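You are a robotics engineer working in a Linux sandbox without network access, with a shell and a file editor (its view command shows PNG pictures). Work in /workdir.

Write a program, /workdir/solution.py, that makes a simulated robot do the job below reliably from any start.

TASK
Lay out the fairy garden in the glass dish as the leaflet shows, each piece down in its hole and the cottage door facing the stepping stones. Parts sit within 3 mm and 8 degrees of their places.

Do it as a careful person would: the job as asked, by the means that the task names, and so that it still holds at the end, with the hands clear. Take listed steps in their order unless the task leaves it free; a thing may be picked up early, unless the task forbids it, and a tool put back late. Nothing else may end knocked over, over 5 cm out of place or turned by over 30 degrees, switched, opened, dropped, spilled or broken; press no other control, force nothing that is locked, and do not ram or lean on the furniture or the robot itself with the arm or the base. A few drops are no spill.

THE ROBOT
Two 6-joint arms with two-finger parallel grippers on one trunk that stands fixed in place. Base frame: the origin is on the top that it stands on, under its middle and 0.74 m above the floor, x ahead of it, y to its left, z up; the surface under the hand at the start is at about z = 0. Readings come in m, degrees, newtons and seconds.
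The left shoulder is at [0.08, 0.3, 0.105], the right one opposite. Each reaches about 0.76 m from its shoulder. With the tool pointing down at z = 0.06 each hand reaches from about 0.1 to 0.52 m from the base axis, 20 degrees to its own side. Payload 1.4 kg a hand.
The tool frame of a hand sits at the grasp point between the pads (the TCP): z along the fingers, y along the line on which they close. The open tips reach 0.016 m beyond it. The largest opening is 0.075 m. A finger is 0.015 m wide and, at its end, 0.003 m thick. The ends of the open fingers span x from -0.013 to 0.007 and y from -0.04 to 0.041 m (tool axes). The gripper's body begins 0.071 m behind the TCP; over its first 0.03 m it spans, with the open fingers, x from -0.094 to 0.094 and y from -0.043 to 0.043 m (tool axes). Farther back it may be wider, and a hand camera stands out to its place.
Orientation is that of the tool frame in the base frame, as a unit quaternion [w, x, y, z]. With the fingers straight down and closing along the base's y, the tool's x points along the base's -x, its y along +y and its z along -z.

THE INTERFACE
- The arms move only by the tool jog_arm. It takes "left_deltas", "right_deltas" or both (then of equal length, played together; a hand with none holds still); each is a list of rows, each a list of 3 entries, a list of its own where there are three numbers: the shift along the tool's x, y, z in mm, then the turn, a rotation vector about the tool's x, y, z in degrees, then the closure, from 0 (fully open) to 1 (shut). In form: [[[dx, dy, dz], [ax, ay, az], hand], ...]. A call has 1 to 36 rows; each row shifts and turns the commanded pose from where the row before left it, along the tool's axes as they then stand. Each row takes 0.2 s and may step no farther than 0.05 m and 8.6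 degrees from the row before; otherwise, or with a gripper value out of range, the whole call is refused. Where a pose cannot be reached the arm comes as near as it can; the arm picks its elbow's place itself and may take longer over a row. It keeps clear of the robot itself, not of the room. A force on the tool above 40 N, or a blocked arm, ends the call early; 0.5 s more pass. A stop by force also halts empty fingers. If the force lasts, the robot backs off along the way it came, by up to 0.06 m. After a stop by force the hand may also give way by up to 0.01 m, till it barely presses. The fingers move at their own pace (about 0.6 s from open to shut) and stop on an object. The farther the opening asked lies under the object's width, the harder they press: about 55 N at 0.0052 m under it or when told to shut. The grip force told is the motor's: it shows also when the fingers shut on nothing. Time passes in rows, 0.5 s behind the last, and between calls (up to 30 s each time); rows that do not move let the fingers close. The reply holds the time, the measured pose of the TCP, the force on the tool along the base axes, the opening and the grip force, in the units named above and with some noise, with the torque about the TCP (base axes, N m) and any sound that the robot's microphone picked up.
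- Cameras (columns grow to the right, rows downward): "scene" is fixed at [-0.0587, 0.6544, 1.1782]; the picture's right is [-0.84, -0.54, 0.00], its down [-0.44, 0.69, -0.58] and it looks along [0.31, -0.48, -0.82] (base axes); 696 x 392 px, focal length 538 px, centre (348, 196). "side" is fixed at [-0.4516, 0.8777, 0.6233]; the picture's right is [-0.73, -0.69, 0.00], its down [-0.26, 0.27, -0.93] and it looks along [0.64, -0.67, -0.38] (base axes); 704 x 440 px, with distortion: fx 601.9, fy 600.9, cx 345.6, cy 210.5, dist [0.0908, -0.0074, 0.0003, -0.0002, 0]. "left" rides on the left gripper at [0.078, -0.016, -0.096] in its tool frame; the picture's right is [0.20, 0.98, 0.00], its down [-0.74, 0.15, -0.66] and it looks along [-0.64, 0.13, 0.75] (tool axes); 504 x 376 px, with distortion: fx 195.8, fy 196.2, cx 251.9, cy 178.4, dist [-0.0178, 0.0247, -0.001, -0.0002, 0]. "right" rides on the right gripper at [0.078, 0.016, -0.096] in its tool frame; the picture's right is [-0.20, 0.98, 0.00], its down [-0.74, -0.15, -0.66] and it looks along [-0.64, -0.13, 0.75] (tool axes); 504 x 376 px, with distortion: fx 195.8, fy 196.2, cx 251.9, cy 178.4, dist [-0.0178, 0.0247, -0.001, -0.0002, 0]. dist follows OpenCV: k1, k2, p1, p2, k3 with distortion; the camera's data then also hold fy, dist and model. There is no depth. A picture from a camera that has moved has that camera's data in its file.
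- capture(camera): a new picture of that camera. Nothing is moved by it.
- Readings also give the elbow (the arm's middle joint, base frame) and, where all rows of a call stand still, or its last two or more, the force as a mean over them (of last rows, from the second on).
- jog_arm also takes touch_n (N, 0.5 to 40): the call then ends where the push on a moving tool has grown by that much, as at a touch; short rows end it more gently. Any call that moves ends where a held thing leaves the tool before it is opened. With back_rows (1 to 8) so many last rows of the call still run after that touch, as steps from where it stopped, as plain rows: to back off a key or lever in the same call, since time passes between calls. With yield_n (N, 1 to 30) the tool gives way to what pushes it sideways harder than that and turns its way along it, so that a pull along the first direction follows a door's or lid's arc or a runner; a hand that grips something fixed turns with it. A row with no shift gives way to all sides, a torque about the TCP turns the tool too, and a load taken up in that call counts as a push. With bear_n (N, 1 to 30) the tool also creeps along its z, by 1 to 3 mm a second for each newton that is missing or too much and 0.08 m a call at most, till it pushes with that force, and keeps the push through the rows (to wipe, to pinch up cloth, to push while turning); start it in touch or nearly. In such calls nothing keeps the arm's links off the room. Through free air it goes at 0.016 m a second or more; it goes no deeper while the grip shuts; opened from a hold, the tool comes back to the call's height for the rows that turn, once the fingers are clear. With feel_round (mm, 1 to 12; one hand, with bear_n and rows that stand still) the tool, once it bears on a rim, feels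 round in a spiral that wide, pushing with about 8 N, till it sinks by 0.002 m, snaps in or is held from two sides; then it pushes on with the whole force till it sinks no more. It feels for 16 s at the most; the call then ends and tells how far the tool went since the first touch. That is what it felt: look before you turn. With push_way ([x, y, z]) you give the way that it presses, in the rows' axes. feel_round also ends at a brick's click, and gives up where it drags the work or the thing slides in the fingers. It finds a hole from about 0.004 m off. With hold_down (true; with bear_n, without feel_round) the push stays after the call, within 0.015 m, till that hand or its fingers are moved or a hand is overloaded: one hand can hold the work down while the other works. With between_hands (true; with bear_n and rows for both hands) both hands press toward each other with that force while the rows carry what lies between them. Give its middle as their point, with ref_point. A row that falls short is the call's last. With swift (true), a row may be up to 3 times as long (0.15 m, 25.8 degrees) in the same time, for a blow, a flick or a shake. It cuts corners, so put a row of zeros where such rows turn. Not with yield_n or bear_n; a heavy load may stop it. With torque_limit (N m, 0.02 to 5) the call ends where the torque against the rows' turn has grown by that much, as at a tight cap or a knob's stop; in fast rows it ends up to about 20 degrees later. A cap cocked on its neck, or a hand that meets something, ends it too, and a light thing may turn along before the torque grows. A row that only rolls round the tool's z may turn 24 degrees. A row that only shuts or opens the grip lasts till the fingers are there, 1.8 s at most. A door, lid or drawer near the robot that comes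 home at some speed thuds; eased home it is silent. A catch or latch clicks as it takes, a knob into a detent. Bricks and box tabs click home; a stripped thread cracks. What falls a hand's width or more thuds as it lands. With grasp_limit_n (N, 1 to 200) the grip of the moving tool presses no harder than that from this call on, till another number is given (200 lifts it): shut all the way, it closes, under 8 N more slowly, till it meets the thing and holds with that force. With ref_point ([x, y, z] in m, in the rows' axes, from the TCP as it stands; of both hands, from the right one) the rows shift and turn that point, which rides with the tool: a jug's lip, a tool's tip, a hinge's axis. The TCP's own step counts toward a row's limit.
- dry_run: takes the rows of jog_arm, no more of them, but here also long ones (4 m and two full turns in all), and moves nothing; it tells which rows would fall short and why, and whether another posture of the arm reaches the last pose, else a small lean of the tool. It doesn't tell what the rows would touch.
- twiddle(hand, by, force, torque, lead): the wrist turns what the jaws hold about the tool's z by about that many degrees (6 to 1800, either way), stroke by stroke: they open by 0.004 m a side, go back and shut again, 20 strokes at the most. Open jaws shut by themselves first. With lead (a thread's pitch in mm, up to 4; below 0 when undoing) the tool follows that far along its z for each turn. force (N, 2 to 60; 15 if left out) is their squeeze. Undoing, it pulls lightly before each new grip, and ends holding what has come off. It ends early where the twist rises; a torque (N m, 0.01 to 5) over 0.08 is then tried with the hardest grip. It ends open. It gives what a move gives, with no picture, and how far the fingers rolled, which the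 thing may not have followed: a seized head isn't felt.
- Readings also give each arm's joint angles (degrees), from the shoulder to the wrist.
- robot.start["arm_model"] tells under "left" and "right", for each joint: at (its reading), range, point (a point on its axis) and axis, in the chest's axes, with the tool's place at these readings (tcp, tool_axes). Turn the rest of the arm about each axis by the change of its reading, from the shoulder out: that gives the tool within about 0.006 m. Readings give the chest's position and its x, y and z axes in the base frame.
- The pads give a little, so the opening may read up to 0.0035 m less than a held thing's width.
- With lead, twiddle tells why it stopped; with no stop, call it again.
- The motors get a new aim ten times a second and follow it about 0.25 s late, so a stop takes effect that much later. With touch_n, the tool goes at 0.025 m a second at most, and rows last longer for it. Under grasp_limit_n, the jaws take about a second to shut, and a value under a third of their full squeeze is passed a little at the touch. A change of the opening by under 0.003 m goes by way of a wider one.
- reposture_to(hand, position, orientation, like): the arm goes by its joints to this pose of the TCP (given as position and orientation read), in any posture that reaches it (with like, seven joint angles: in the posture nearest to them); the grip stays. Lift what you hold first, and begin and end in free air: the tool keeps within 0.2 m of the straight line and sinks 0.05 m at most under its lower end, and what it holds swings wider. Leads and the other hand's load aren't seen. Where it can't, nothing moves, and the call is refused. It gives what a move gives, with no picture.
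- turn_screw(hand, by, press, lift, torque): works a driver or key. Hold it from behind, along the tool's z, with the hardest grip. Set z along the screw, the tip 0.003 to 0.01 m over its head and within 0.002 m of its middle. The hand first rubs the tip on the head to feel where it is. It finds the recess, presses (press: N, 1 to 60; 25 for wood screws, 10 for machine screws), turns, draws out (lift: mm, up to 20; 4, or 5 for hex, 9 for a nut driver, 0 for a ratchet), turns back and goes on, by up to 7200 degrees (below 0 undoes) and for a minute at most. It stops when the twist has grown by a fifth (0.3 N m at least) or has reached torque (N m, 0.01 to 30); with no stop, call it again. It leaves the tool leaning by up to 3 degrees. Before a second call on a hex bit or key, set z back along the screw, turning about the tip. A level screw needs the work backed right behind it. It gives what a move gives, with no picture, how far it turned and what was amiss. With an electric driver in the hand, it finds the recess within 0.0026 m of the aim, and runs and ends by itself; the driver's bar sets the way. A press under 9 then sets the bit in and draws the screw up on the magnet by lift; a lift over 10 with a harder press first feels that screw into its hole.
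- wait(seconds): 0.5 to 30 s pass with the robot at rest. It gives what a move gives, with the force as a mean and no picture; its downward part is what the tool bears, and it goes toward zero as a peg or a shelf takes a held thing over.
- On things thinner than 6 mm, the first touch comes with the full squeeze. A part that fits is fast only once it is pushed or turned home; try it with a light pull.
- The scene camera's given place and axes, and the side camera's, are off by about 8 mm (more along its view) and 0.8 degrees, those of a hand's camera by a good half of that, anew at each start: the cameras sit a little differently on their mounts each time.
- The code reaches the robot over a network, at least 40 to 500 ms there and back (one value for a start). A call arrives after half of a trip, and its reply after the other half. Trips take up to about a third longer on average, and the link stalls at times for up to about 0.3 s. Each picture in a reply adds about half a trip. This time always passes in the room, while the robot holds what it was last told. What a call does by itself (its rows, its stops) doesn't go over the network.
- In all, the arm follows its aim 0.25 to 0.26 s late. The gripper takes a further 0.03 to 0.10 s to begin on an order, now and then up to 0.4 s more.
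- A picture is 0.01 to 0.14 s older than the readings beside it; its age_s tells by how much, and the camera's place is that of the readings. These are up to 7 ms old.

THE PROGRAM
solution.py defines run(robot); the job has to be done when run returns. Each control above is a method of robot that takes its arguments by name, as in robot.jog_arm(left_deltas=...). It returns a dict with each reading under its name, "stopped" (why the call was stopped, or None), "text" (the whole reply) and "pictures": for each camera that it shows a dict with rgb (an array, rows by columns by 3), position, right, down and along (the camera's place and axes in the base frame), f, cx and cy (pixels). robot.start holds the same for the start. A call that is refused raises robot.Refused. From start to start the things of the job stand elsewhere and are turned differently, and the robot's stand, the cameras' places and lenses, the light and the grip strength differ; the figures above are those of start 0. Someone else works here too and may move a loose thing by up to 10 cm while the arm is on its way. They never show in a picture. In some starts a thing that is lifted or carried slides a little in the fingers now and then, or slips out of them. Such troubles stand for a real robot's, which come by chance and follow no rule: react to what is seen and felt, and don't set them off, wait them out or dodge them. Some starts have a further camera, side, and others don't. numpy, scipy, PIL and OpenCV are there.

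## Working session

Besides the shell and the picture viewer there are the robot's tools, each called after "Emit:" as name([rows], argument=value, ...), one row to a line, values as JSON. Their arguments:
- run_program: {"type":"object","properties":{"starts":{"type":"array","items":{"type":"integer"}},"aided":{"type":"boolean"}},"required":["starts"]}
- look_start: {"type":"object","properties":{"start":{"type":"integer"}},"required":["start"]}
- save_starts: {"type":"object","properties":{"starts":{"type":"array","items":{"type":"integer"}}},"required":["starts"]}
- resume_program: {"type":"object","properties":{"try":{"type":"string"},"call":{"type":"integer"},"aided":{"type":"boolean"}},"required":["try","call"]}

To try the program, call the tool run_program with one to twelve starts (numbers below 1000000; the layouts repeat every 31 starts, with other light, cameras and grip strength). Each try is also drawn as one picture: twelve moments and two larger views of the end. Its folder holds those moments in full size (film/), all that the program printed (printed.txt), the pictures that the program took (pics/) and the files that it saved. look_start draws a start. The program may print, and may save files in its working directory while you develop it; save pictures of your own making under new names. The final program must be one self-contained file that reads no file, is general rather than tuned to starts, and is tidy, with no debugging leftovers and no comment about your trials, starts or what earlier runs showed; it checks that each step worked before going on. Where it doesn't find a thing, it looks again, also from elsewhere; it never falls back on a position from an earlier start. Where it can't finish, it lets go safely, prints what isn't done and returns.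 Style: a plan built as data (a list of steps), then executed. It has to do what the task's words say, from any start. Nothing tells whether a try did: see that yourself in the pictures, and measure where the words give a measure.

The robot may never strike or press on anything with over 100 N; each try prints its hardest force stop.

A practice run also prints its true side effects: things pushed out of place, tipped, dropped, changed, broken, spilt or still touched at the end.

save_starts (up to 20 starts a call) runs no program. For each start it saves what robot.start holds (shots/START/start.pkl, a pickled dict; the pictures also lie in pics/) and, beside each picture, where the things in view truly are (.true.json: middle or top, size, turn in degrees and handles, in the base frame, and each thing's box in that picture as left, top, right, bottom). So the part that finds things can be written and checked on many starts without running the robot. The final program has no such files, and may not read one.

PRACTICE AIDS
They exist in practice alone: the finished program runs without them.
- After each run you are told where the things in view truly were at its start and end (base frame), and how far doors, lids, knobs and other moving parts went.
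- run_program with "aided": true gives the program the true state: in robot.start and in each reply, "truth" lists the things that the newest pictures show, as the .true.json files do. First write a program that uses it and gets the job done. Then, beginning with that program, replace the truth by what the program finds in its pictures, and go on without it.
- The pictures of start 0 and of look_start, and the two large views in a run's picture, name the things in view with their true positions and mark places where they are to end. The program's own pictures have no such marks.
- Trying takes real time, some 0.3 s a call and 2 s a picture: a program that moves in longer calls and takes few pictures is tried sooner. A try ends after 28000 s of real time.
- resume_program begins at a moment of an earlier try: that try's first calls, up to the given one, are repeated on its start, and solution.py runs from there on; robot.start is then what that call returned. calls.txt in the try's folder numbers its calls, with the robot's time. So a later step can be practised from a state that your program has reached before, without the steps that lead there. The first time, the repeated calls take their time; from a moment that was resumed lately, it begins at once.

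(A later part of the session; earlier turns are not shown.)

```bash
cd /workdir; cat src/p7*.py src/p9*.py
```

```text
# -------------------------------------------------------------------------------- routes

PAD = np.array([-1, 0, 10]) * MM  # the point of the tool that pinches
TIPS = np.array([(6, 0, 17), (-7.5, 0, 17)]) * MM
REGRASP_COST = 7.0
Grasp = namedtuple("Grasp", "cost pose hold")
Route = namedtuple("Route", "cost hand pose width goal")
# Where a piece is to go: its pose within `base` (None is the table), and how deep it sinks in there.
Goal = namedtuple("Goal", "name base local depth")


def goal_pose(goal):
    return goal.base.pose @ goal.local if goal.base else goal.local


def alike(kind, pose):
    """All poses in which a piece looks the same as in this one."""
    if kind.yaws:
        return pose @ turn(Z, np.array(kind.yaws) * DEG)
    return pose @ turn(Z, np.arctan2(pose[Z, Y], pose[Z, X]) + np.arange(0, 360, 12) * DEG)


def open_for(width):
    return min(width + 17 * MM, WIDE_OPEN)


def between_pads(local, hold):
    """A piece's pose in the hand once the pads have squared and centred it, if it was meant to be held as in `hold`."""
    across = local[:3, :3] @ hold[:3, Y]
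    pinched = apply(local @ hold, PAD[None])[0]
    squared = nudged(np.eye(4), np.r_[np.cross(across, (0, 1, 0)), 0, 0, 0])
    return shift(pinched * (1, 0, 1)) @ squared @ shift(-pinched) @ local


def pose_costs(hand, poses, terrain, opening, rise):
    """How awkward each tool pose is, where the hand must also rise that far; infinite if it can't be."""
    flat = poses.reshape(-1, 4, 4)
    costs = np.full(len(flat), np.inf)
    keep = np.flatnonzero((flat[:, Z, Z] < -0.4) & (abs(flat[:, Z, Y]) < 0.3))
    joints, above = (hand.tool.joints_for(raised(flat[keep], height)) for height in (0, rise))
    slack = np.minimum(joint_room(joints), joint_room(above)) / DEG
    elbow = np.fmin(joints[:, 2], above[:, 2]) / DEG
    usable = (slack > 2) & (elbow > 20)
    keep, joints, slack, elbow = keep[usable], joints[usable], slack[usable], elbow[usable]
    room = np.clip(hand.room(joints, terrain, opening, laden=False), 0, 5)
    tilt = np.arccos(-flat[keep, Z, Z].clip(-1, 1)) / DEG
    costs[keep] = (np.array([np.inf, 15, 5, 2, 0.6, 0])[room] + (tilt / 20) ** 2 + 0.1 * joints[:, 5] ** 2
                   + np.interp(slack, (2, 4, 10), (5, 0.9, 0)) + np.interp(elbow, (20, 32, 68), (8, 0.6, 0)))
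    for pose in hand.shunned if len(keep) else ():
        costs[keep] += 6 * near(raised(pose, flat[keep, Z, 3] - pose[Z, 3]), flat[keep], 20 * MM, 30 * DEG)
    return costs.reshape(poses.shape[:-2])


def grasps(hand, kind, pose, grip, terrain):
    """The best way for a hand to take a piece that has this pose, for each way of holding it by that grip."""
    stands = alike(kind, pose)
    if pose[Z, Z] < np.cos(12 * DEG) and not kind.yaws:
        stands = stands[np.argsort(abs(stands[:, Z, Y]))[:6]]
    under = terrain.heights(apply(pose, kind.shape.centre[None]) + ring(9 * MM, 0, count=8))[:, 0]
    floor = max(apply(pose, kind.shape.corners)[:, Z].min(), under.min())
    pitches = np.arange(grip.pitches[0], grip.pitches[1] + 1, 5) * DEG
    for flip in (0, 180) if len(kind.yaws) == 1 else (0,):
        holds = shift(grip.height * MM * UP) @ turn(Z, (grip.angle + flip) * DEG) @ turn(Y, np.pi + pitches) @ shift(-PAD)
        poses = stands[:, None] @ holds
        poses = raised(poses, np.maximum(floor + 1.2 * MM - apply(poses, TIPS)[..., Z].min(-1), 0))
        costs = grip.cost + pose_costs(hand, poses, terrain, open_for(grip.width * MM), 30 * MM)
        for k, best in enumerate(costs.argmin(0)):
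            if np.isfinite(costs[best, k]):
                yield Grasp(costs[best, k], poses[best, k], inverse(stands[best]) @ poses[best, k])


def releases(hand, kind, holds, width, goal, terrain):
    """For each hold, the tool poses that leave the piece at its goal, and their costs."""
    place = goal_pose(goal)
    poses = alike(kind, place)[:, None] @ holds
    rim = place[Z, 3] + goal.depth
    short = np.maximum(rim + 2 * MM - apply(poses, TIPS)[..., Z].min(-1), 0)
    costs = pose_costs(hand, raised(poses, short), terrain, width + 10 * MM, goal.depth + 12 * MM)
    return poses, np.where(short < max(goal.depth - 2 * MM, 4 * MM), 1.5 * costs + 0.2 * short / MM, np.inf)


def direct_routes(hands, kind, pose, goals, terrain):
    """The cheapest way to take a piece from this pose to each goal in one grasp."""
    best = [Route(np.inf, None, None, None, goal) for goal in goals]
    for grip, hand in itertools.product(kind.grips, hands):
        found = list(grasps(hand, kind, pose, grip, terrain)) if any(route.cost > grip.cost for route in best) else []
        for k, goal in enumerate(goals if found else ()):
            costs, poses, holds = map(np.array, zip(*found))
            costs = costs + releases(hand, kind, holds, grip.width * MM, goal, terrain)[1].min(0)
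            if costs.min() < best[k].cost:
                best[k] = Route(costs.min(), hand, poses[costs.argmin()], grip.width * MM, goal)
    return best


def free_places(piece, terrain, rest):
    """Free places on the table where a piece can rest that way between two grasps."""
    rest = shift(-piece.centre_at(rest) * (1, 1, 0) - apply(rest, piece.shape.corners)[:, Z].min() * UP) @ rest
    spots = grid(np.arange(0.12, 0.45, 0.02), np.arange(-0.45, 0.7, 0.02), [0])
    around = np.vstack([ring(piece.shape.radius * part, 3 * MM, count=10) for part in (0.4, 1)])
    spots = spots[terrain.room(spots[:, None] + around, np.zeros(len(around), int)) >= 4]
    chosen = []
    for wanted in ((0.22, 0, 0), (0.32, 0, 0), (0.14, 0, 0), (0.25, 0.1, 0), (0.25, -0.1, 0), (0.2, 0.16, 0),
                   (0.2, -0.16, 0), (0.32, 0.3, 0), (0.32, -0.3, 0), (0.22, 0.5, 0), (0.4, 0.5, 0), piece.centre):
        if len(spots):
            chosen.append(spots[length(spots - wanted).argmin()])
            spots = spots[length(spots - chosen[-1]) > 0.04]
    sweep = 360 if rest[Z, Z] < 0.9 else 360 / len(piece.kind.yaws) if piece.kind.yaws else 1
    return [Goal(None, None, shift(spot) @ turn(Z, yaw * DEG) @ rest, 0.0) for spot in chosen for yaw in np.arange(0, sweep, 45)]


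def plan_route(hands, piece, goal, terrain, stopovers):
    """The first leg of the best way to a goal: straight there, or to a stopover for a new grasp.

    A fallen piece that can't be stood up from where it lies is first laid where it can.
    """
    def by_way_of(places, onward, best):
        for first in sorted(direct_routes(hands, piece.kind, piece.pose, places, terrain), key=lambda route: route.cost):
            if first.cost + REGRASP_COST < best.cost:
                cost = first.cost + REGRASP_COST + onward(goal_pose(first.goal))
                best = first._replace(cost=cost) if cost < best.cost else best
        return best

    def to_goal(pose):
        direct, = direct_routes(hands, piece.kind, pose, [goal], terrain)
        return min(direct.cost, 40 + 100 * length(origin(pose) - (0.25, 0, 0)))

    def to_stand(pose):
        stands = [Goal(None, None, shift(piece.centre_at(pose) * (1, 1, 0)) @ turn(Z, yaw * DEG), 0.0)
                  for yaw in (range(0, 360, 45) if piece.kind.yaws else [0])]
        direct, *others = direct_routes(hands, piece.kind, pose, [goal, *stands], terrain)
        return min(direct.cost, *(REGRASP_COST + other.cost for other in others))

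    route, = direct_routes(hands, piece.kind, piece.pose, [goal], terrain)
    if route.cost > REGRASP_COST + 1:
        route = by_way_of(stopovers(piece), to_goal, route)
    if route.hand is None and piece.tilt > 12 * DEG:
        route = by_way_of(free_places(piece, terrain, piece.pose), to_stand, route)
    return route
# ----------------------------------------------------------------------------------- plan

Step = namedtuple("Step", "piece seat")
PLAN = [
    Step("pond", "pond"),
    Step("stone", "door stone"),
    Step("stone", "gate stone"),
    Step("cottage", "cottage"),
    Step("roof", "cottage top"),
    Step("chimney", "roof peg"),
    Step("yellow toadstool", "right toadstool"),
    Step("red toadstool", "left toadstool"),
    Step("red toadstool", "front toadstool"),
    Step("fern", "left fern"),
    Step("fern", "right fern"),
    Step("moss", "moss"),
    Step("fence", "left fence"),
    Step("fence", "right fence"),
]


def run(robot):
    gardener = Gardener(robot, PLAN)
    persist(gardener.survey)
    work(gardener)  # DEV
def work(gardener):  # DEV
    for _ in range(3):
        for step in PLAN:
            gardener.place(step)
        persist(gardener.inspect)
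        if all(map(gardener.done, PLAN)):
            break
    persist(gardener.withdraw)
    for step in PLAN:
        if not gardener.done(step):
            print(f"Not done: the {step.piece} is not in its place ({step.seat}).")
```

```bash
cd /workdir; cat src/p8*.py
```

```text
# --------------------------------------------------------------------------------- skills

# Stances (swing, radius, height, tilt, roll) high above everything, from which a hand sees its side.
SURVEY = ((0, 0.2, 0.165, 2, 0), (60, 0.2, 0.165, 2, 15), (75, 0.32, 0.21, 17, -15), (40, 0.3, 0.2, 12, 70),
          (30, 0.33, 0.21, 17, 10), (0, 0.33, 0.2, 15, -10), (-35, 0.33, 0.21, 17, 10), (-40, 0.3, 0.2, 12, -70),
          (-70, 0.3, 0.2, 12, -10), (-65, 0.2, 0.165, 2, 15))
PARKED = (25, 0.22, 0.24, 20, 0)
# Points of the dish that the last check looks at, and from which side.
INSPECTION = ((-60, -20, 215), (-50, 10, 150), (0, -10, 270), (60, -20, 325), (50, 10, 30))
# Where a piece is offered to its hole, one try after the other, in units of the hole's play.
OFFERS = np.vstack([np.zeros((3, 3)), ring(1.1, 0, count=3), -ring(1.1, 0, count=3), ring(2.1, 0, count=9)])


def persist(action, *arguments, tries=3):
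    """Run an action until it ends without a setback; returns whether it did."""
    for _ in range(tries):
        try:
            action(*arguments)
            return True
        except Setback as setback:
            print(f"Setback: {setback}.")
    return False


class Gardener:
    """Carries out the steps of a plan with both hands."""

    def __init__(self, robot, plan):
        self.robot, self.plan = robot, plan
        self.world = World([step.piece for step in plan])
        self.hands = [Hand(robot, self.world, side) for side in SHOULDER]
        self.cameras = {name: Frame(self.world.belief, None, camera_pose(data), spread(0.5, 0.5, 7, 7))
                        for name, data in robot.start["pictures"].items() if name not in SHOULDER}
        self.surveys = 0
        self.route = None  # that of the piece taken last
        self.retry = False  # whether a failed delivery may be tried again with the same grasp

    def terrain(self, *without):
        return Terrain(self.world, without)

    def park(self, busy=None):
        for hand in self.hands:
            parked = hand.stance(*PARKED)
            if hand is not busy and abs(hand.aim - parked).max() > DEG:
                hand.travel(parked, self.terrain())

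    # --- looking

    def overview(self):
        return [Picture(self.robot.capture(camera=name)["pictures"][name], camera) for name, camera in self.cameras.items()]

    def survey(self):
        """Look over the whole table, from other stances each time."""
        for hand in self.hands:
            hand.drive(hand.aloft(hand.joints, 0.17), hand.stance(*PARKED))
        pictures = self.overview()
        variation = np.array([8, 0, 0, 0, 20]) * np.sin(2 * self.surveys)
        self.surveys += 1
        for hand in self.hands:
            for stance in SURVEY:
                hand.drive(*[hand.stance(*(stance + variation))] * 2)
                pictures.append(hand.look())
                hand.see_fingers(pictures[-1])
            hand.drive(hand.stance(*PARKED))
        self.world.take_stock(pictures, FOUND)
        self.world.map_clutter(pictures)

    def views(self, point, bearings, distance, hands):
        """Pictures of a point from about these sides, by whichever hand gets there best; none where no hand does."""
        for bearing in bearings:
            terrain = self.terrain()
            (cost, joints), hand = min(((hand.vantage(point, bearing, distance, terrain), hand) for hand in hands),
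                                       key=lambda option: option[0][0])
            if np.isfinite(cost):
                self.park(hand)
                if persist(hand.travel, joints, terrain, tries=1):
                    yield hand.look()

    def search(self, thing):
        """Look for a thing round its last place, and then everywhere."""
        print(f"Looking for the {thing.name}.")
        if thing.ever_seen:
            bearings = (np.array([180, 90, 270, 0]) + 35 * len(thing.false_leads[1:])) * DEG
            pictures = list(self.views(thing.centre, bearings, 0.24, self.hands))
            self.park()
            self.world.take_stock(pictures + self.overview(), SURE)
        if not thing.known and self.surveys < 8:
            self.survey()
        log("  searched", thing.name, thing.known, versus(thing))  # DEV

    # --- taking

    @staticmethod
    def above(hand, pose, heights=(0.065, 0.05, 0.04, 0.03)):
        """Joints straight above a pose, at the first of the heights that is within reach."""
        options = hand.tool.joints_for(raised(pose, np.array(heights)))
        return options[np.argmax(np.minimum(joint_room(options), 3 * DEG))]

    def sight(self, hand, piece):
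        """Look at the piece that the hand is about to take, and at its neighbours.

        If a search has already confirmed it after a miss, the fingers will tell whether it is there.
        """
        picture, before = hand.look(), piece.pose
        score = self.world.observe(picture, piece)
        log("  sight", piece.name, score, change(before, piece.pose) / spread(1, 1, 1, 1), versus(piece))  # DEV
        if (score or 0) < FOUND and not piece.misses_at(piece.pose):
            piece.call_in_question()
            raise Setback(f"the {piece.name} is not where it was")
        self.world.check_facing(picture, piece)
        self.world.review(picture, piece.centre, [piece])
        if not near(before, piece.pose, 9 * MM, 12 * DEG):
            raise Setback(f"the {piece.name} stands otherwise than it seemed")

    def fetch(self, piece, route):
        hand, hold = route.hand, inverse(piece.pose) @ route.pose
        self.park(hand)
        hand.travel(self.above(hand, route.pose), self.terrain(), open_for(route.width))
        self.sight(hand, piece)
        hand.hover(raised(piece.pose @ hold, 20 * MM), PAD, 3 * MM)
        self.sight(hand, piece)
        hand.hover(raised(piece.pose @ hold, 7 * MM), PAD, 1.2 * MM)
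        level = (piece.pose @ hold)[Z, 3]
        hand.sink(level, 8 * MM)
        log("   down", change(hand.pose, piece.pose @ hold) / spread(1, 1, 1, 1), versus(piece))  # DEV
        if hand.pose[Z, 3] > level + 4 * MM:
            raise hand.balk(hand.pose, f"does not get down to the {piece.name}")
        hand.relax()
        hand.jaws(0)
        if not max(route.width - 6 * MM, 1.5 * MM) < hand.width < route.width + 4 * MM:
            log("   width", hand.width / MM)  # DEV
            hand.jaws(open_for(route.width))
            piece.call_in_question()
            raise hand.balk(hand.pose, f"did not close on the {piece.name}")
        piece.put(between_pads(inverse(hand.pose) @ piece.pose, hold), piece.freedom * 0, hand.tool)
        piece.loosen(np.array([1 * DEG, 2 * DEG, 0.7 * DEG * bool(piece.kind.yaws), 1 * MM, 0.6 * MM, 0.8 * MM]))
        hand.load, hand.grip = piece, hand.width
        self.route, self.retry = route._replace(pose=hand.pose), True
        log("   held", hand.width / MM, change(inverse(hold), piece.local) / spread(1, 1, 1, 1), versus(piece))  # DEV
        hand.rise(34 * MM)

    # --- placing

    def watch(self, hand, piece, goal):
        """Look at a held piece and at what it is to go into."""
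        picture = hand.look()
        before = piece.local  # DEV
        piece.loosen(0.1 * piece.freedom)
        held = self.world.observe(picture, piece)
        self.world.check_facing(picture, piece)
        base = self.world.observe(picture, goal.base) if goal.base else None
        if goal.base in self.world.pieces:
            self.world.observe(picture, self.world.dish, still=True, weight=0.3)
        self.world.review(picture, piece.centre, [piece, goal.base])
        log("  watch", np.array([held, base], float) * 100, change(before, piece.local) / spread(1, 1, 1, 1), versus(piece, goal.base))  # DEV
        if base is not None and base < MISSING:
            goal.base.known = False
            raise Setback(f"the {goal.base.name} is not where it was")

    def bring(self, hand, piece, goal):
        """Carry a held piece over its goal; returns the goal, turned the way that suits the hand."""
        for _ in range(3):
            terrain = self.terrain()
            poses, costs = releases(hand, piece.kind, inverse(piece.local)[None], hand.width, goal, terrain)
            if not np.isfinite(costs.min()):
                raise Setback(f"the {piece.name} can't be set down the way it is held")
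            planned = poses[costs.argmin(), 0]
            goal = goal._replace(local=goal.local @ inverse(goal_pose(goal)) @ planned @ piece.local)
            hand.travel(self.above(hand, raised(planned, goal.depth), (0.03, 0.022, 0.016, 0.012)), terrain)
            self.watch(hand, piece, goal)
            if near(planned, goal_pose(goal) @ inverse(piece.local), 8 * MM, 5 * DEG):
                return goal
        raise Setback(f"the {piece.name} keeps shifting in the fingers")

    def insert(self, hand, piece, goal):
        """Offer a held piece to its hole until it sinks in, and push it home; returns the goal as it was met."""
        def target(height):
            return shift(offer + (goal.depth + height) * UP) @ goal_pose(goal) @ inverse(piece.local)

        play = 1.1 * MM if piece.name == "chimney" else 2 * MM
        landings = [0.0]
        goal = self.bring(hand, piece, goal)
        for count, offer in enumerate(OFFERS * play):
            if count < 3 or count % 2:
                planned = target(6 * MM)
                hand.hover(planned, origin(piece.local), 3 * MM)
                self.watch(hand, piece, goal)
                if not near(planned, target(6 * MM), 8 * MM, 5 * DEG):
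                    goal = self.bring(hand, piece, goal)
            hand.hover(target(4 * MM), origin(piece.local), 0.45 * play)
            rim, surface = target(0)[Z, 3], np.median(landings)
            reach = min(goal.depth, apply(target(-goal.depth), TIPS)[:, Z].min() - goal_pose(goal)[Z, 3])
            for _ in range(2):
                hand.sink(rim - goal.depth - 12 * MM, 8 * MM)
                sunk = rim + surface - hand.pose[Z, 3]
                log("   landed", count, "%.1f of %.1f" % (sunk / MM, reach / MM), change(piece.pose, goal_pose(goal)) / spread(1, 1, 1, 1), hand.force, versus(piece, goal.base))  # DEV
                if goal.depth == 0 or sunk > max(0.6 * reach, 2 * MM):
                    return goal
                if sunk < 2.5 * MM:
                    break
            landings.append(hand.pose[Z, 3] - rim)
            hand.rise(14 * MM + max(sunk, 0))
        raise hand.balk(hand.pose, f"does not get the {piece.name} into its hole")

    def let_go(self, hand):
        hand.relax()
        terrain = self.terrain()
        openings = [min(hand.width + extra * MM, WIDE_OPEN) for extra in (24, 16, 10, 6)]
        rooms = [min(hand.room(hand.joints[None], terrain, opening, laden=False)[0], 3) for opening in openings]
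        hand.load.put(hand.pose @ hand.load.local, spread(2, 3, 2, 2))
        hand.load = None
        hand.jaws(openings[np.argmax(rooms)])

    def verify(self, hand, piece):
        """Look at a piece that the hand has set down; at one in its seat, from two sides."""
        side = np.cross(origin(hand.camera.pose) - piece.centre, UP)
        side *= np.sign(side @ -self.world.dish.pose[:3, Y])
        bearings = [np.arctan2(side[Y], side[X])] if piece.seat else []
        scores = []
        for picture in itertools.chain([hand.look()], self.views(piece.centre, bearings, 0.17, [hand])):
            self.world.observe(picture, self.world.dish)
            scores.append(self.world.observe(picture, piece))
            self.world.check_facing(picture, piece)
            log("  verify", scores[-1], piece.home, change(piece.seat.local, piece.local) / spread(1, 1, 1, 1) if piece.seat else "", versus(piece, piece.parent))  # DEV
        piece.known = min((score for score in scores if score is not None), default=0) >= FOUND

    def deliver(self, hand, goal):
        piece = hand.load
        try:
            goal = self.insert(hand, piece, goal)
            self.let_go(hand)
        finally:
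            # Whether let go or slipped out, a piece that left the hand over its goal is first sought there.
            if not hand.load and length((piece.centre - piece.centre_at(goal_pose(goal)))[:2]) < 0.015:
                known = piece.known
                doubt = spread(1, 1.2, 0.8, 0.8) if goal.name else IN_SLOT if goal.base else spread(0.05, 3, 1.5, 0.1)
                piece.put(goal.local, doubt, goal.base, goal if goal.name else None)
                piece.known = known
        hand.rise(45 * MM)
        self.verify(hand, piece)

    def stopovers(self, piece):
        """Places where a piece can stand and wait for a new grasp."""
        if piece.name != "fence":
            return free_places(piece, self.terrain(piece), np.eye(4))
        holder = self.world.holder
        return [Goal(None, holder, slot, 9 * MM) for slot in HOLDER_SLOTS
                if holder.known and not self.world.taken(piece, holder.pose @ slot)]

    def put_aside(self, hand):
        """Stand a held piece on a free place, or else leave it where it was taken."""
        piece, terrain = hand.load, self.terrain()
        goals = self.stopovers(piece)
        costs = [releases(hand, piece.kind, inverse(piece.local)[None], hand.width, goal, terrain)[1].min()
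                 + 10 * length(origin(goal_pose(goal)) - piece.centre) for goal in goals]
        if np.isfinite(costs).any():
            persist(self.deliver, hand, goals[np.argmin(costs)], tries=1)
        if hand.load:
            hand.travel(self.above(hand, self.route.pose), terrain)
            hand.hover(raised(self.route.pose, 12 * MM), PAD, 2 * MM)
            hand.sink(self.route.pose[Z, 3], 6 * MM)
            self.let_go(hand)
            piece.known = False
            hand.rise(45 * MM)

    # --- steps

    def goal_of(self, step):
        if step.seat in HOLES:
            x, y, depth = HOLES[step.seat][:3]
            return Goal(step.seat, self.world.dish, shift(np.array([x, y, SOIL - depth]) * MM), depth * MM)
        name, height, depth = MOUNTS[step.seat]
        base = next(piece for piece in self.world.pieces if piece.name == name)
        return Goal(step.seat, base, shift(height * MM * UP), depth * MM)

    def piece_for(self, step):
        """The piece that a step is about; of twins, the one on the same side as the step's hole."""
        pieces = [piece for piece in self.world.pieces if piece.name == step.piece]
        seated = {piece.seat.name: piece for piece in pieces if piece.seat}
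        if step.seat in seated:
            return seated[step.seat]
        loose = sorted((piece for piece in pieces if not piece.seat), key=lambda piece: piece.centre[Y])
        steps = sorted((other for other in self.plan if other.piece == step.piece and other.seat not in seated),
                       key=lambda other: goal_pose(self.goal_of(other))[Y, 3])
        return loose[steps.index(step)]

    def done(self, step):
        return self.piece_for(step).home

    def next_move(self, piece, goal):
        """What to move next, and how: the piece itself, or another that keeps the hands from it."""
        in_the_way = self.world.riders(piece)[-1:]
        if not in_the_way:
            route = plan_route(self.hands, piece, goal, self.terrain(piece), self.stopovers)
            if route.hand:
                return piece, route
            crowd = [other for other in self.world.pieces
                     if other.known and not other.home and 0 < length(other.centre - piece.centre) < 0.12]
            if crowd and plan_route(self.hands, piece, goal, self.terrain(piece, *crowd), self.stopovers).hand:
                in_the_way = sorted(crowd, key=lambda other: length(other.centre - piece.centre))
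        for other in in_the_way:
            places = [place for place in self.stopovers(other) if length(origin(goal_pose(place)) - piece.centre) > 0.125]
            routes = [route for route in direct_routes(self.hands, other.kind, other.pose, places, self.terrain(other)) if route.hand]
            if routes:
                return other, min(routes, key=lambda route: route.cost)
        piece.call_in_question()
        raise Setback(f"no hand can take the {piece.name} where it lies")

    def advance(self, piece, goal):
        """Take a piece one leg of the way to its goal."""
        for thing in (self.world.dish, *self.world.pieces):
            needed = thing in (piece, goal.base, self.world.dish)
            if not thing.known and (needed or self.surveys < 3):
                self.search(thing)
            if needed and not thing.known:
                raise Setback(f"the {thing.name} is nowhere to be seen")
        if self.route and self.route.hand.load:
            if self.retry:
                self.retry = False
                self.deliver(self.route.hand, self.route.goal)
            else:
                self.put_aside(self.route.hand)
        elif not piece.home:
            piece, route = self.next_move(piece, goal)
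            log("ROUTE", piece.name, route.hand.side, "cost %.1f tilt %.0f width %.0f" % (route.cost, np.arccos(-route.pose[2, 2] * .99999) / DEG, route.width / MM), route.goal.name, route.hand.tool.joints_for(route.pose) / DEG)  # DEV
            self.fetch(piece, route)
            self.deliver(route.hand, route.goal)

    def place(self, step):
        """Carry out a step, unless it is done or what it builds on is not."""
        piece, goal = self.piece_for(step), self.goal_of(step)
        for _ in range(12):
            if piece.home or goal.base in self.world.pieces and goal.base.known and not goal.base.home:
                return
            persist(self.advance, piece, goal, tries=1)

    def inspect(self):
        """Look at the whole garden from several sides."""
        dish, seen = self.world.dish, set()
        seated = [piece for piece in self.world.pieces if piece.seat]
        for x, y, bearing in INSPECTION if seated else ():
            point = apply(dish.pose, np.array([[x, y, SOIL + 15]]) * MM)[0]
            for picture in self.views(point, [np.arctan2(dish.pose[Y, X], dish.pose[X, X]) + bearing * DEG], 0.19, self.hands):
                self.world.observe(picture, dish)
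                seen.update(piece for piece in seated
                            if length(piece.centre - point) < 0.1 and (self.world.observe(picture, piece) or 0) >= FOUND)
        for piece in seated:
            piece.known = piece in seen
            log("  inspect", piece.name, piece.home, change(piece.seat.local, piece.local) / spread(1, 1, 1, 1), versus(piece, piece.parent))  # DEV

    def withdraw(self):
        """Set down whatever is still held and take the hands clear."""
        for hand in self.hands:
            if hand.load:
                self.put_aside(hand)
        self.park()
```

```bash
cd /workdir; for f in ed.py build.py rec.py devtail.py sm.py ln.py mv.py lg dump.py o3.py q4.py pr.py pr2.py pr3.py feas.py top.py; do echo "=== $f"; cat dev/$f; done
```

```text
=== ed.py
def sub(f,a,b,n=1):
    f=find(f);s=open(f).read();assert a in s,(f,a);assert n==0 or s.count(a)==1,('many',a);open(f,'w').write(s.replace(a,b))
def between(f,a,b,new):
    f=find(f);s=open(f).read();i=s.index(a);j=s.index(b,i+1) if b else len(s);open(f,'w').write(s[:i]+new+s[j:])
def find(f):
    import glob
    return f if '/' in f else glob.glob(f'/workdir/src/{f}_*.py')[0]
=== build.py
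import glob,sys
s='\n\n'.join(open(f).read() for f in sorted(glob.glob('/workdir/src/p*.py')))
dev=s+'\n\n'+open('/workdir/dev/devtail.py').read()
open('/workdir/tmp/built.py','w').write(dev)
if 'only' not in sys.argv: open('/workdir/solution.py','w').write(''.join(l for l in s.splitlines(True) if '# DEV' not in l) if 'final' in sys.argv else dev)
=== rec.py
import pickle,sys,time
class Rec:
    def __init__(s,robot):
        s._r=robot;s.start=robot.start;s.Refused=robot.Refused;s._f=open('tape.pkl','wb');s.n=0
        pickle.dump(('start',{},dict(robot.start)),s._f)
    def __getattr__(s,name):
        def call(**kw):
            s.n+=1
            if s.n>1250: raise RuntimeError('cap')
            try: r=getattr(s._r,name)(**kw)
            except s.Refused as e:
                pickle.dump((name,kw,'refused '+str(e)),s._f);s._f.flush();raise
            pickle.dump((name,kw,dict(r)),s._f);s._f.flush();s.last=r
            if r.get('truth'): s.truth=r['truth']
            return r
        return call
def tape(run):
    import glob
    d=run if run.startswith('/') else sorted(glob.glob(f'/workdir/runs/*{run}'))[-1]
    with open(d+'/tape.pkl','rb') as f:
        while True:
            try: yield pickle.load(f)
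            except Exception: return
class End(BaseException): pass
class Replay:
    class Refused(Exception): pass
    def __init__(s,run,stop=None): s._t=tape(run);s.start=next(s._t)[2];s.n=0;s.stop=stop;s.truth=s.start.get('truth')
    def __getattr__(s,name):
        def call(**kw):
            s.n+=1
            if s.stop and s.n>s.stop: raise End('stop')
            try: n,k,r=next(s._t)
            except StopIteration: raise End('tape over')
            if n!=name: raise End(f'diverged at {s.n}: {name} vs {n}')
            if isinstance(r,str): raise s.Refused(r)
            if r.get('truth'): s.truth=r['truth']
            s.last=r
            return r
        return call
=== devtail.py
import sys,time,traceback,pickle,os,json;sys.path.insert(0,'/workdir/dev')
np.set_printoptions(precision=1,suppress=True,linewidth=200,floatmode='fixed')
cv2.setNumThreads(1)
_R=[None]
_TN={'pond':'toy pond','stone':'stepping stone','cottage':'toy cottage','roof':'cottage roof','chimney':'chimney pot','fern':'button fern','moss':'moss plug','fence':'picket fence','dish':'planting dish','holder':'ornament holder'}
def log(*a): print(getattr(_R[0],'n',''),*[f'{x:.2f}' if isinstance(x,float) else x for x in a])
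def versus(th,base=None):
    tr=getattr(_R[0],'__dict__',{}).get('truth') or []
    def true(t):
        c=[u for u in tr if u['name']==_TN.get(t.name,t.name)]
        return min(c,key=lambda u:length(t.centre-u['centre'])) if c else None
    u=true(th);b=true(base) if isinstance(base,Thing) else None
    if not u: return ''
    e=th.centre-u['centre']-((base.centre-b['centre'])*(1,1,0) if b else 0)
    return f"| err {e/MM} tilt {th.tilt/DEG:.0f}/{u['tilt']} foot {u['foot_top_z'][0]}"
class _P(pickle.Pickler):
    def persistent_id(s,o):
        if o is _R[0]: return ('robot',)
        if isinstance(o,type) and globals().get(o.__name__) is o: return ('cls',o.__name__)
        for n,k in KINDS.items():
            if o is k: return ('kind',n)
            if o is k.shape: return ('shape',n)
        if isinstance(o,Shape): return ('shape','dish')
class _U(pickle.Unpickler):
    def persistent_load(s,p): return _R[0] if p[0]=='robot' else globals()[p[1]] if p[0]=='cls' else KINDS[p[1]] if p[0]=='kind' else KINDS[p[1]].shape
_adv=Gardener.advance
def _advance(self,*a):
    if os.path.exists('tape.pkl') and hasattr(_R[0],'_f') and '_f' in _R[0].__dict__:
        os.makedirs('snap',exist_ok=True)
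        with open(f'snap/{_R[0].n}.pkl','wb') as f: _P(f).dump(self)
    return _adv(self,*a)
Gardener.advance=_advance
_run=run
def run(robot):
    from rec import Rec
    so=sys.stdout;sys.stdout=open('out.txt','w',buffering=1);_R[0]=Rec(robot);t=time.time()
    import shutil,resource;shutil.copy('/workdir/tmp/built.py','used.py')
    try:
        if robot.start.get('time',1)>0:
            r,n=open('/workdir/tmp/resume.txt').read().split();_R[0].n=int(n)
            work(_U(open(f'/workdir/runs/{r}/snap/{n}.pkl','rb')).load())
        else: _run(_R[0])
        if robot.start.get('truth') or 'truth' in _R[0].__dict__: _R[0].capture(camera='scene')
    except Exception: traceback.print_exc(file=sys.stdout);print('CRASH',file=so)
    print('real',round(time.time()-t),'cpu',round(time.process_time()),'MB',resource.getrusage(0).ru_maxrss//1000);sys.stdout=so
=== sm.py
import sys,glob,re
for run in sys.argv[1:]:
  for d in sorted(glob.glob(f'/workdir/runs/{run}*')):
    print('==',d.split('/')[-1]);last=None;n=0;call=''
    out=[];seen={}
    for l in open(d+'/out.txt'):
        m=re.match(r'(\d+) ',l)
        if m: call=m[1]
        if m and not re.search('STOPPED|gone|  width|searched',l): continue
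        if l.startswith('  '): continue
        key=re.sub(r'^\d+ +','',l.strip())[:170]
        k2=re.sub(r'[-\d. ]+','',key)
        if k2 in seen: seen[k2].append(call)
        else: seen[k2]=[call];out.append((key,seen[k2]))
    for k,c in out: print(' ',','.join(c[:5])+(f'..x{len(c)}' if len(c)>5 else ''),k.replace('Setback with the ','! '))
=== ln.py
import sys,glob,re,collections
T=collections.defaultdict(list)
for run in sys.argv[1:]:
  for d in sorted(glob.glob(f'/workdir/runs/{run}*')):
    cur=None
    for l in open(d+'/out.txt'):
        m=re.match(r'(\d+) ROUTE (.*?) (left|right)',l)
        if m: cur=[0,d.split('start')[1]+':'+m[1]];T[m[2].split()[-1]].append(cur)
        if ' landed ' in l and cur: cur[0]+=1
for k,v in T.items(): v=[x for x in v if x[0]];print(k,len(v),'first',sum(x[0]==1 for x in v),[f'{b}x{a}' for a,b in v if a>1])
=== mv.py
# things that moved while not being the routed piece
import sys,glob,re;sys.path.insert(0,'/workdir/dev')
from rec import tape
import numpy as np
TN={'pond':'toy pond','stone':'stepping stone','cottage':'toy cottage','roof':'cottage roof','chimney':'chimney pot','fern':'button fern','moss':'moss plug','fence':'picket fence'}
for run in sys.argv[1:]:
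  for d in sorted(glob.glob(f'/workdir/runs/{run}*')):
    R=[(int(m[1]),TN.get(m[2],m[2])) for l in open(d+'/out.txt') if (m:=re.match(r'(\d+) ROUTE (.*?) (left|right)',l))];S={};o=[]
    for i,(n,k,r) in enumerate(tape(d)):
        if isinstance(r,str) or n not in('capture','start'): continue
        cur=[b for a,b in R if a<i][-1:]
        for u in r.get('truth') or []:
            L=S.setdefault(u['name'],[]);c=np.array(u['centre']);ds=[np.linalg.norm(c-x[0]) for x in L]
            if ds and min(ds)<.0035: L[int(np.argmin(ds))][1]=i;continue
            if i>46 and L and [u['name']]!=cur and not re.search('tube|oak|leaflet',u['name']): x=L[int(np.argmin(ds))];o.append(f"{u['name']} {x[1]}-{i} {x[0]}->{c} t{u['tilt']} during {cur}")
            L.append([c,i])
    print(d[-7:],*o,sep='\n  ')
=== lg
#!/bin/bash
# lg RUN from to [grep -v pattern]
awk -v a=$2 -v b=$3 '{if($1~/^[0-9]+$/)n=$1; if(n>=a&&n<=b)print}' /workdir/runs/$1/out.txt | uniq | grep -Ev "${4:-^$}" | sed -E 's/ +/ /g; s/\[ /[/g; s/-0\.0 /0 /g; s/([[ ])0\.0/\10/g' | cut -c1-${5:-170}
=== dump.py
import sys,types,pickle,io,contextlib;sys.path.insert(0,'/workdir/dev')
from rec import *
for run in sys.argv[1:]:
    stop=None
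    if ':' in run: run,stop=run.split(':');stop=int(stop)
    m=types.ModuleType('used');exec(compile(open(f'/workdir/runs/{run}/used.py').read(),'used','exec'),m.__dict__)
    R=Replay(run,stop);m._R[0]=R;out=[];pend=[]
    look,drive=m.Hand.look,m.Hand.drive
    def flush():
        for h,p,d in pend:
            p.refresh();d.update(cam=p.pose.copy(),tool=h.tool.pose.copy(),things=[(t.name,t.pose.copy(),t.known,t.seat.name if t.seat else None,t.held) for t in h.world.things]);out.append(d)
        pend.clear()
    def L(s):
        flush();p=look(s)
        if s.world.dish.known: pend.append((s,p,dict(run=run,call=R.n,data=R.last['pictures'][s.side],side=s.side,width=s.width,truth=R.last.get('truth'))))
        return p
    def D(s,*a,**k): flush();return drive(s,*a,**k)
    m.Hand.look,m.Hand.drive=L,D
    try:
        with contextlib.redirect_stdout(io.StringIO()): m._run(R)
    except (End,Exception) as e: print(run,repr(e))
    pickle.dump(out,open(f'/workdir/tmp/ds_{run}.pkl','wb'));print(run,len(out))
=== o3.py
# o3.py name h cols RUN:call,call ...   overlay of believed poses
from ds import *
name=sys.argv[1];h=int(sys.argv[2]);ims=[]
for a in sys.argv[4:]:
    run,calls=a.split(':');calls=list(map(int,calls.split(',')))
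    for d in data(run+'.pkl'):
        if d['call'] in calls:
            p=pic(d);c=[(n,T) for n,T,k,_,_ in d['things'] if name in n];n,T=min(c,key=lambda x:length(origin(x[1])-origin(d['tool'])))
            ims.append(overlay(p,[(KINDS[n].shape,T,block(d,T))],h,max(1,round(240/(2*h))),text=f"{run[-2:]} {d['call']}"))
mont(ims,'/workdir/tmp/a.png',int(sys.argv[3]))
=== q4.py
import sys;sys.path.insert(0,'/workdir/dev')
from rec import tape
from mont import mont
import numpy as np
run=sys.argv[1];want=list(map(int,sys.argv[2].split(',')));crop=tuple(map(int,sys.argv[3].split(','))) if len(sys.argv)>3 else None;sc=float(sys.argv[4]) if len(sys.argv)>4 else 1
ims=[];lab=[]
for i,(n,k,r) in enumerate(tape(run)):
    if i in want and not isinstance(r,str):
        for c,p in r.get('pictures',{}).items():
            im=np.ascontiguousarray(p['rgb'][...,::-1]);ims.append(im[::-1,::-1].copy() if c in('left','right') else im);lab.append(i)
    if i>max(want): break
mont(ims,'/workdir/tmp/a.png',int(sys.argv[5]) if len(sys.argv)>5 else 3,sc,crop,lab)
=== pr.py
from core import *
import re,collections
D=[]
for s in (0,3,4): D+=[(s,)+x for x in pickle.load(open(f'/workdir/runs/017_start{s}/probe.pkl','rb'))]
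B=[];F=[];C=collections.Counter()
for s,side,Q,c,r in D:
    m=re.search(r'\(row (\d+): ([^;]*);',r)
    if not m:
        C['ok' if 'refused' not in r else r[:60]]+=1
        if 'refused' not in r: F+=[(s,side,q,c) for q in Q[8:]]
        continue
    k=int(m[1]);C[m[2]]+=1
    if k>8: B.append((s,side,Q[k],c,m[2]));F+=[(s,side,q,c) for q in Q[8:k-1]]
if __name__=='__main__':
  print(C,len(F))
  for why in set(b[4] for b in B):
    print(why)
    for s,side,q,c,w in [b for b in B if b[4]==why][:14]:
        L=link_poses(q);o=SHOULDER[side];m=np.array([1,1 if side=='left' else -1,1])
        print(s,side[0],c,(q/DEG).round().astype(int),*[((origin(L[k])+o)*m*1000).round().astype(int) for k in (2,3,4,6)])
=== pr2.py
from pr import *
from scipy.optimize import least_squares
def seg(p,a,b):
    ax=b-a;t=np.clip(((p-a)*ax).sum(-1)/(ax*ax).sum(-1),0,1);return length(p-a-t[...,None]*ax)
def parts(items):
    Q=np.array([i[2] for i in items]);sd=np.array([i[1]=='left' for i in items]);L=link_poses(Q)
    o=np.where(sd[:,None],SHOULDER['left'],SHOULDER['right']);m=np.where(sd[:,None],1,np.array([1,-1,1]))
    cl=np.array([apply(L[6][k],gripper_cloud(i[1],75)[0]) for k,i in enumerate(items)])
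    t=np.linspace(0,1,8)[:,None]
    line=lambda a,b:a[:,None]*(1-t)+b[:,None]*t
    f=lambda p:(p+o[:,None])*m[:,None]
    fore=line(apply(L[2],np.array([[-.06,0,.03]]))[:,0],origin(L[3]))
    return [f(p) for p in (cl[:,:-102][:,::3],cl[:,-102:-42],cl[:,-42:-12],cl[:,-12:],line(origin(L[3]),origin(L[4])),fore,line(origin(L[1]),origin(L[2])))]
Bb=[b for b in B if 'body' in b[4]];PB=parts(Bb);PF=parts(F[::5])
def clear(P,x):
    U=P[6];v=lambda *a:np.array(a)
    obs=[(v(x[0],0,.05),v(x[1],0,.45),x[2]),(v(0,0,0),v(0,0,x[3]),x[4]),(v(.06,.3,0),v(.06,.3,x[5]),x[6]),(U[:,:1],U[:,-1:],x[7])]
    r=[x[8],0,x[9],x[10],x[11],x[12],x[13]]
    c=np.array([[seg(p,a,b).min(1)-ri-rr if j<2 or k<4 else np.ones(len(p)) for k,(p,ri) in enumerate(zip(P,r))] for j,(a,b,rr) in enumerate(obs)]);return c
x0=np.array([0,-.12,.05,.03,.08,.1,.07,.06, 0,0,0,.04,.04,.04])
def res(x): return np.r_[clear(PB,x).min((0,1))+.006,np.minimum(clear(PF,x).min((0,1)),0),(x-x0)*.1]
r=least_squares(res,x0,loss='soft_l1',f_scale=.003,max_nfev=25);x=r.x;print((x*1000).round())
c=clear(PB,x);v=c.min((0,1));print(np.percentile(v,[0,5,25,50,75,95,100])*1000,(clear(PF,x).min((0,1))<-.003).mean())
w=c.reshape(-1,len(v)).argmin(0);print(collections.Counter(divmod(int(k),7) for k in w))
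for k in np.r_[np.argsort(-v)[:12],np.argsort(v)[:4]]: print(round(v[k]*1000),divmod(int(w[k]),7),Bb[k][:2],Bb[k][3],(Bb[k][2]/DEG).round(),(PB[0][k].mean(0)*1000).round())
=== pr3.py
from pr import *
for s,side,q,c,w in B:
    if 'body' in w and q[2]>120*DEG and abs(q[0])<60*DEG or 'body' in w and q[0]*(1 if side=='left' else -1)>0:
        L=link_poses(q);pts,_=gripper_cloud(side,round(75*(1-c)));P=apply(L[6],pts);k=length(P[:,:2]).argmin()
        if np.random.rand()<.45: print(side[0],c,(q/DEG).round().astype(int),[(int(length(origin(L[j])[:2])*1000),int(L[j][2,3]*1000+105)) for j in (3,4,6)],int(length(P[k,:2])*1000),int(P[k,2]*1000+105),(pts[k]*1000).astype(int))
=== feas.py
from sv import *
from truth import truth
class R: pass
SE=[('pond','pond'),('stone','door stone'),('stone','gate stone'),('cottage','cottage'),('roof',0),('chimney',1),('yellow toadstool','right toadstool'),('red toadstool','left toadstool'),('red toadstool','front toadstool'),('fern','left fern'),('fern','right fern'),('moss','moss'),('fence','left fence'),('fence','right fence')]
def setup(s):
    r=R();r.start=pickle.load(open(f'/workdir/shots/{s}/start.pkl','rb'));W=World(NAMES);H=[Hand(r,W,h) for h in SHOULDER];tr=truth(s);t0=time.time()
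    F=[t for t in tr if t['name']=='picket fence']
    for th in W.things:
        c=[u for u in tr if u['name']==TN.get(th.name,th.name)]
        if c: u=c[0];tr.remove(u);T=shift(u['centre'])@turn(Z,u['yaw']*DEG)@turn(Y,u['tilt']*DEG)@shift(-th.shape.centre);th.put(raised(T,u['foot_top_z'][0]-apply(T,th.shape.corners)[:,2].min()),np.zeros(6))
    if len(F)==2:
        a,b=sorted([np.array(f['centre']) for f in F],key=lambda c:-c[1]);d=unit(b-a);W.holder.put(shift((a-.05*d)*(1,1,0))@turn(Z,np.arctan2(d[1],d[0])),np.zeros(6))
    g=[t for t in tr if t['name']=='glass tube'];o=[];done={}
    if g: c=g[0]['centre'];W.leaflets[0].put(shift([c[0]+.103,c[1]+.497,0]),np.zeros(6));W.clutter|=(abs(TABLE[...,0]-c[0])<.035)&(TABLE[...,1]<c[1]+.025)
    return r,W,H
def plan_all(r,W,H,s):
    t0=time.time();G=Gardener(r,PLAN);G.world=W;G.hands=H;o=[]
    for st in PLAN:
        p,goal=G.piece_for(st),G.goal_of(st);txt=p.name[:3]+':'
        if not p.known: o.append(txt+'?');p.put(goal.local,np.zeros(6),goal.base,goal);continue
        for k in range(6):
            try: q,ro=G.next_move(p,goal)
            except Setback: txt+='FAIL';break
            txt+=(q.name[:3] if q is not p else '')+f"{ro.hand.side[0]}{np.arccos(-ro.pose[2,2]*.99999)/DEG:.0f}"+(f"w{ro.width/MM:.0f}" if abs(ro.width/MM-q.kind.grips[0].width)>.1 else '')+f"({ro.cost:.0f})";q.put(goal_pose(ro.goal),np.zeros(6))
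            if ro.goal is goal: break
        p.put(goal.local,np.zeros(6),goal.base,goal)
        if k or 'FAIL' in txt or ro.cost>5: o.append(txt)
    print(s,round(time.time()-t0),'s',' '.join(o),flush=True)
if __name__=='__main__':
  for s in sys.argv[1:]:
    if '_' in s:
        W,P,tr=load(s);W.take_stock(P,FOUND);W.map_clutter(P);r=R();r.start=next(tape(s))[2];H=[Hand(r,W,h) for h in SHOULDER]
        for h,t in zip(H,[f for f in W.belief.frames if isinstance(f,Tool)]): h.tool=t
        plan_all(r,W,H,s)
    else: plan_all(*setup(int(s)),s)
=== top.py
from core import *
from truth import truth
ims=[]
for s in map(int,sys.argv[1:]):
    im=np.full((380,700,3),255,np.uint8);f=lambda p:(int(400-p[1]*500),int(360-p[0]*500))
    for y in(.3,-.3):
        cv2.circle(im,f((.06,y)),22,(0,0,0),1);cv2.circle(im,f((.06,y)),240,(200,200,200),1)
    cv2.circle(im,f((0,0)),25,(0,0,0),1)
    for t in truth(s):
        if 'centre' not in t: continue
        c=t['centre'];n=t['name'];sz={'planting dish':(.27,.184),'ornament holder':(.2,.075),'picket fence':(.052,.004),'cottage roof':(.052,.045),'toy cottage':(.044,.036)}.get(n)
        if sz: cv2.polylines(im,[np.array([f(p) for p in apply(shift(c)@turn(Z,t['yaw']*DEG),rectangle(sz[0]/2,sz[1]/2,0))])],True,(0,0,200),1)
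        else: cv2.circle(im,f(c),int(500*{'toy pond':.022,'button fern':.018,'moss plug':.018,'chimney pot':.007}.get(n,.012)),(200,0,0) if not t['tilt'] else (0,0,255),1)
        if 'dish' not in n and 'holder' not in n and 'fence' not in n: cv2.putText(im,n.replace('toy ','').replace('cottage r','r').replace('stepping ','').replace('button ','')[:4]+(f" t{t['tilt']}" if t['tilt'] else ''),(f(c)[0]+8,f(c)[1]+14),0,.38,(0,90,0),1)
    cv2.putText(im,str(s),(5,20),0,.7,(0,0,0),1);ims.append(im)
mont(ims,'/workdir/tmp/a.png',2)
```

```bash
cd /workdir; python dev/sm.py 018 | cut -c1-210; grep -h DRY runs/018_start4/out.txt | cut -c1-420 | head -5
```

```text
== 018_start19
  188 gone yellow toadstool 0.02 | err [ 0.1 16.4 12.7] tilt 0/77 foot -0.009
  212,289,331 Looking for the yellow toadstool.
  236,309,353 searched yellow toadstool True | err [ 0.2  3.6 -0.1] tilt 75/77 foot -0.009
  685 real 1368 cpu 94 MB 304
== 018_start2
  106 Setback: the stone stands otherwise than it seemed.
  106 Traceback (most recent call last):
  106 ValueError: cannot convert float NaN to integer
  106 real 313 cpu 42 MB 304
== 018_start22
  135,224 Setback: the cottage stands otherwise than it seemed.
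  468,472 Setback: the left hand would come too near the robot.
  568 real 1009 cpu 69 MB 303
== 018_start26
  175,175 Setback: the cottage can't be set down the way it is held.
  526 Traceback (most recent call last):
  526 ValueError: cannot convert float NaN to integer
  526 real 930 cpu 57 MB 303
== 018_start3
  75 Setback: the stone is not where it was.
  75 Looking for the stone.
  95 searched stone True | err [-1.3  0.6 -0.5] tilt 0/0 foot 0.0
  531 real 929 cpu 67 MB 305
== 018_start30
  441 Setback: the right hand would come too near the robot.
  594 real 1022 cpu 71 MB 300
== 018_start4
  137,153,159,182,583..x8 STOPPED None ["left hand out of reach, approached as far as the arm can: row 1 (row 1: the arm would meet the robot's body; short by 0.004 m and 0.0 degrees)"] [-0.5  1.2
  137,153,159,182,583..x8 Setback: the left hand stopped short (out of reach).
  144,165,187,192,204..x13 Setback: the left hand would come too near the robot.
  171,198,595,637 Setback: the right hand would come too near the robot.
  214 Setback: the yellow toadstool is not where it was.
  214 Looking for the yellow toadstool.
  236 searched yellow toadstool True | err [-0.7 -1.9  0.3] tilt 75/77 foot -0.012
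  625,646 The left arm stays as it stopped: it found no way there; nothing moved
  820 real 1435 cpu 103 MB 304
== 018_start5
  72,92,154,170,232..x9 Setback: no hand can take the stone where it lies.
  72,92,154,170,232..x10 Looking for the stone.
  92,154,170,232,294..x10 searched stone True | err [ 438.4 -791.5    5.8] tilt 75/0 foot 0.0
  440 Setback: the stone is not where it was.
  486,491 Setback: the cottage stands otherwise than it seemed.
  567,571,575,579,583..x36 Setback: the right hand would come too near the robot.
  1002 Not done: the chimney is not in its place (roof peg).
  1002 real 1610 cpu 137 MB 340
139 DRY left hand would fall short: row 3, 4, 5, 6, 7, 8, 9, 10, 11, 12 (row 3: the arm would meet the robot's body; short by 0.006 m and 8.0 degrees; another posture of the arm reaches the last pose)
144 DRY left hand would fall short: row 4, 5 (row 4: the arm would meet the robot's body; short by 0.005 m and 1.0 degrees; no clear posture reaches the last pose from here; it does with the tool turned by [26.0, 15.0, 0.0] degrees about the base axes)
165 DRY left hand would fall short: row 4, 5 (row 4: the arm would meet the robot's body; short by 0.006 m and 1.0 degrees; no clear posture reaches the last pose from here; it does with the tool turned by [26.0, 15.0, 0.0] degrees about the base axes)
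171 DRY right hand would fall short: row 4, 5 (row 4: the arm would meet the robot's body; short by 0.006 m and 1.0 degrees; no clear posture reaches the last pose from here)
187 DRY left hand would fall short: row 3 (row 3: the arm would meet the robot's body; short by 0.003 m and 0.0 degrees; another posture of the arm reaches the last pose)
```

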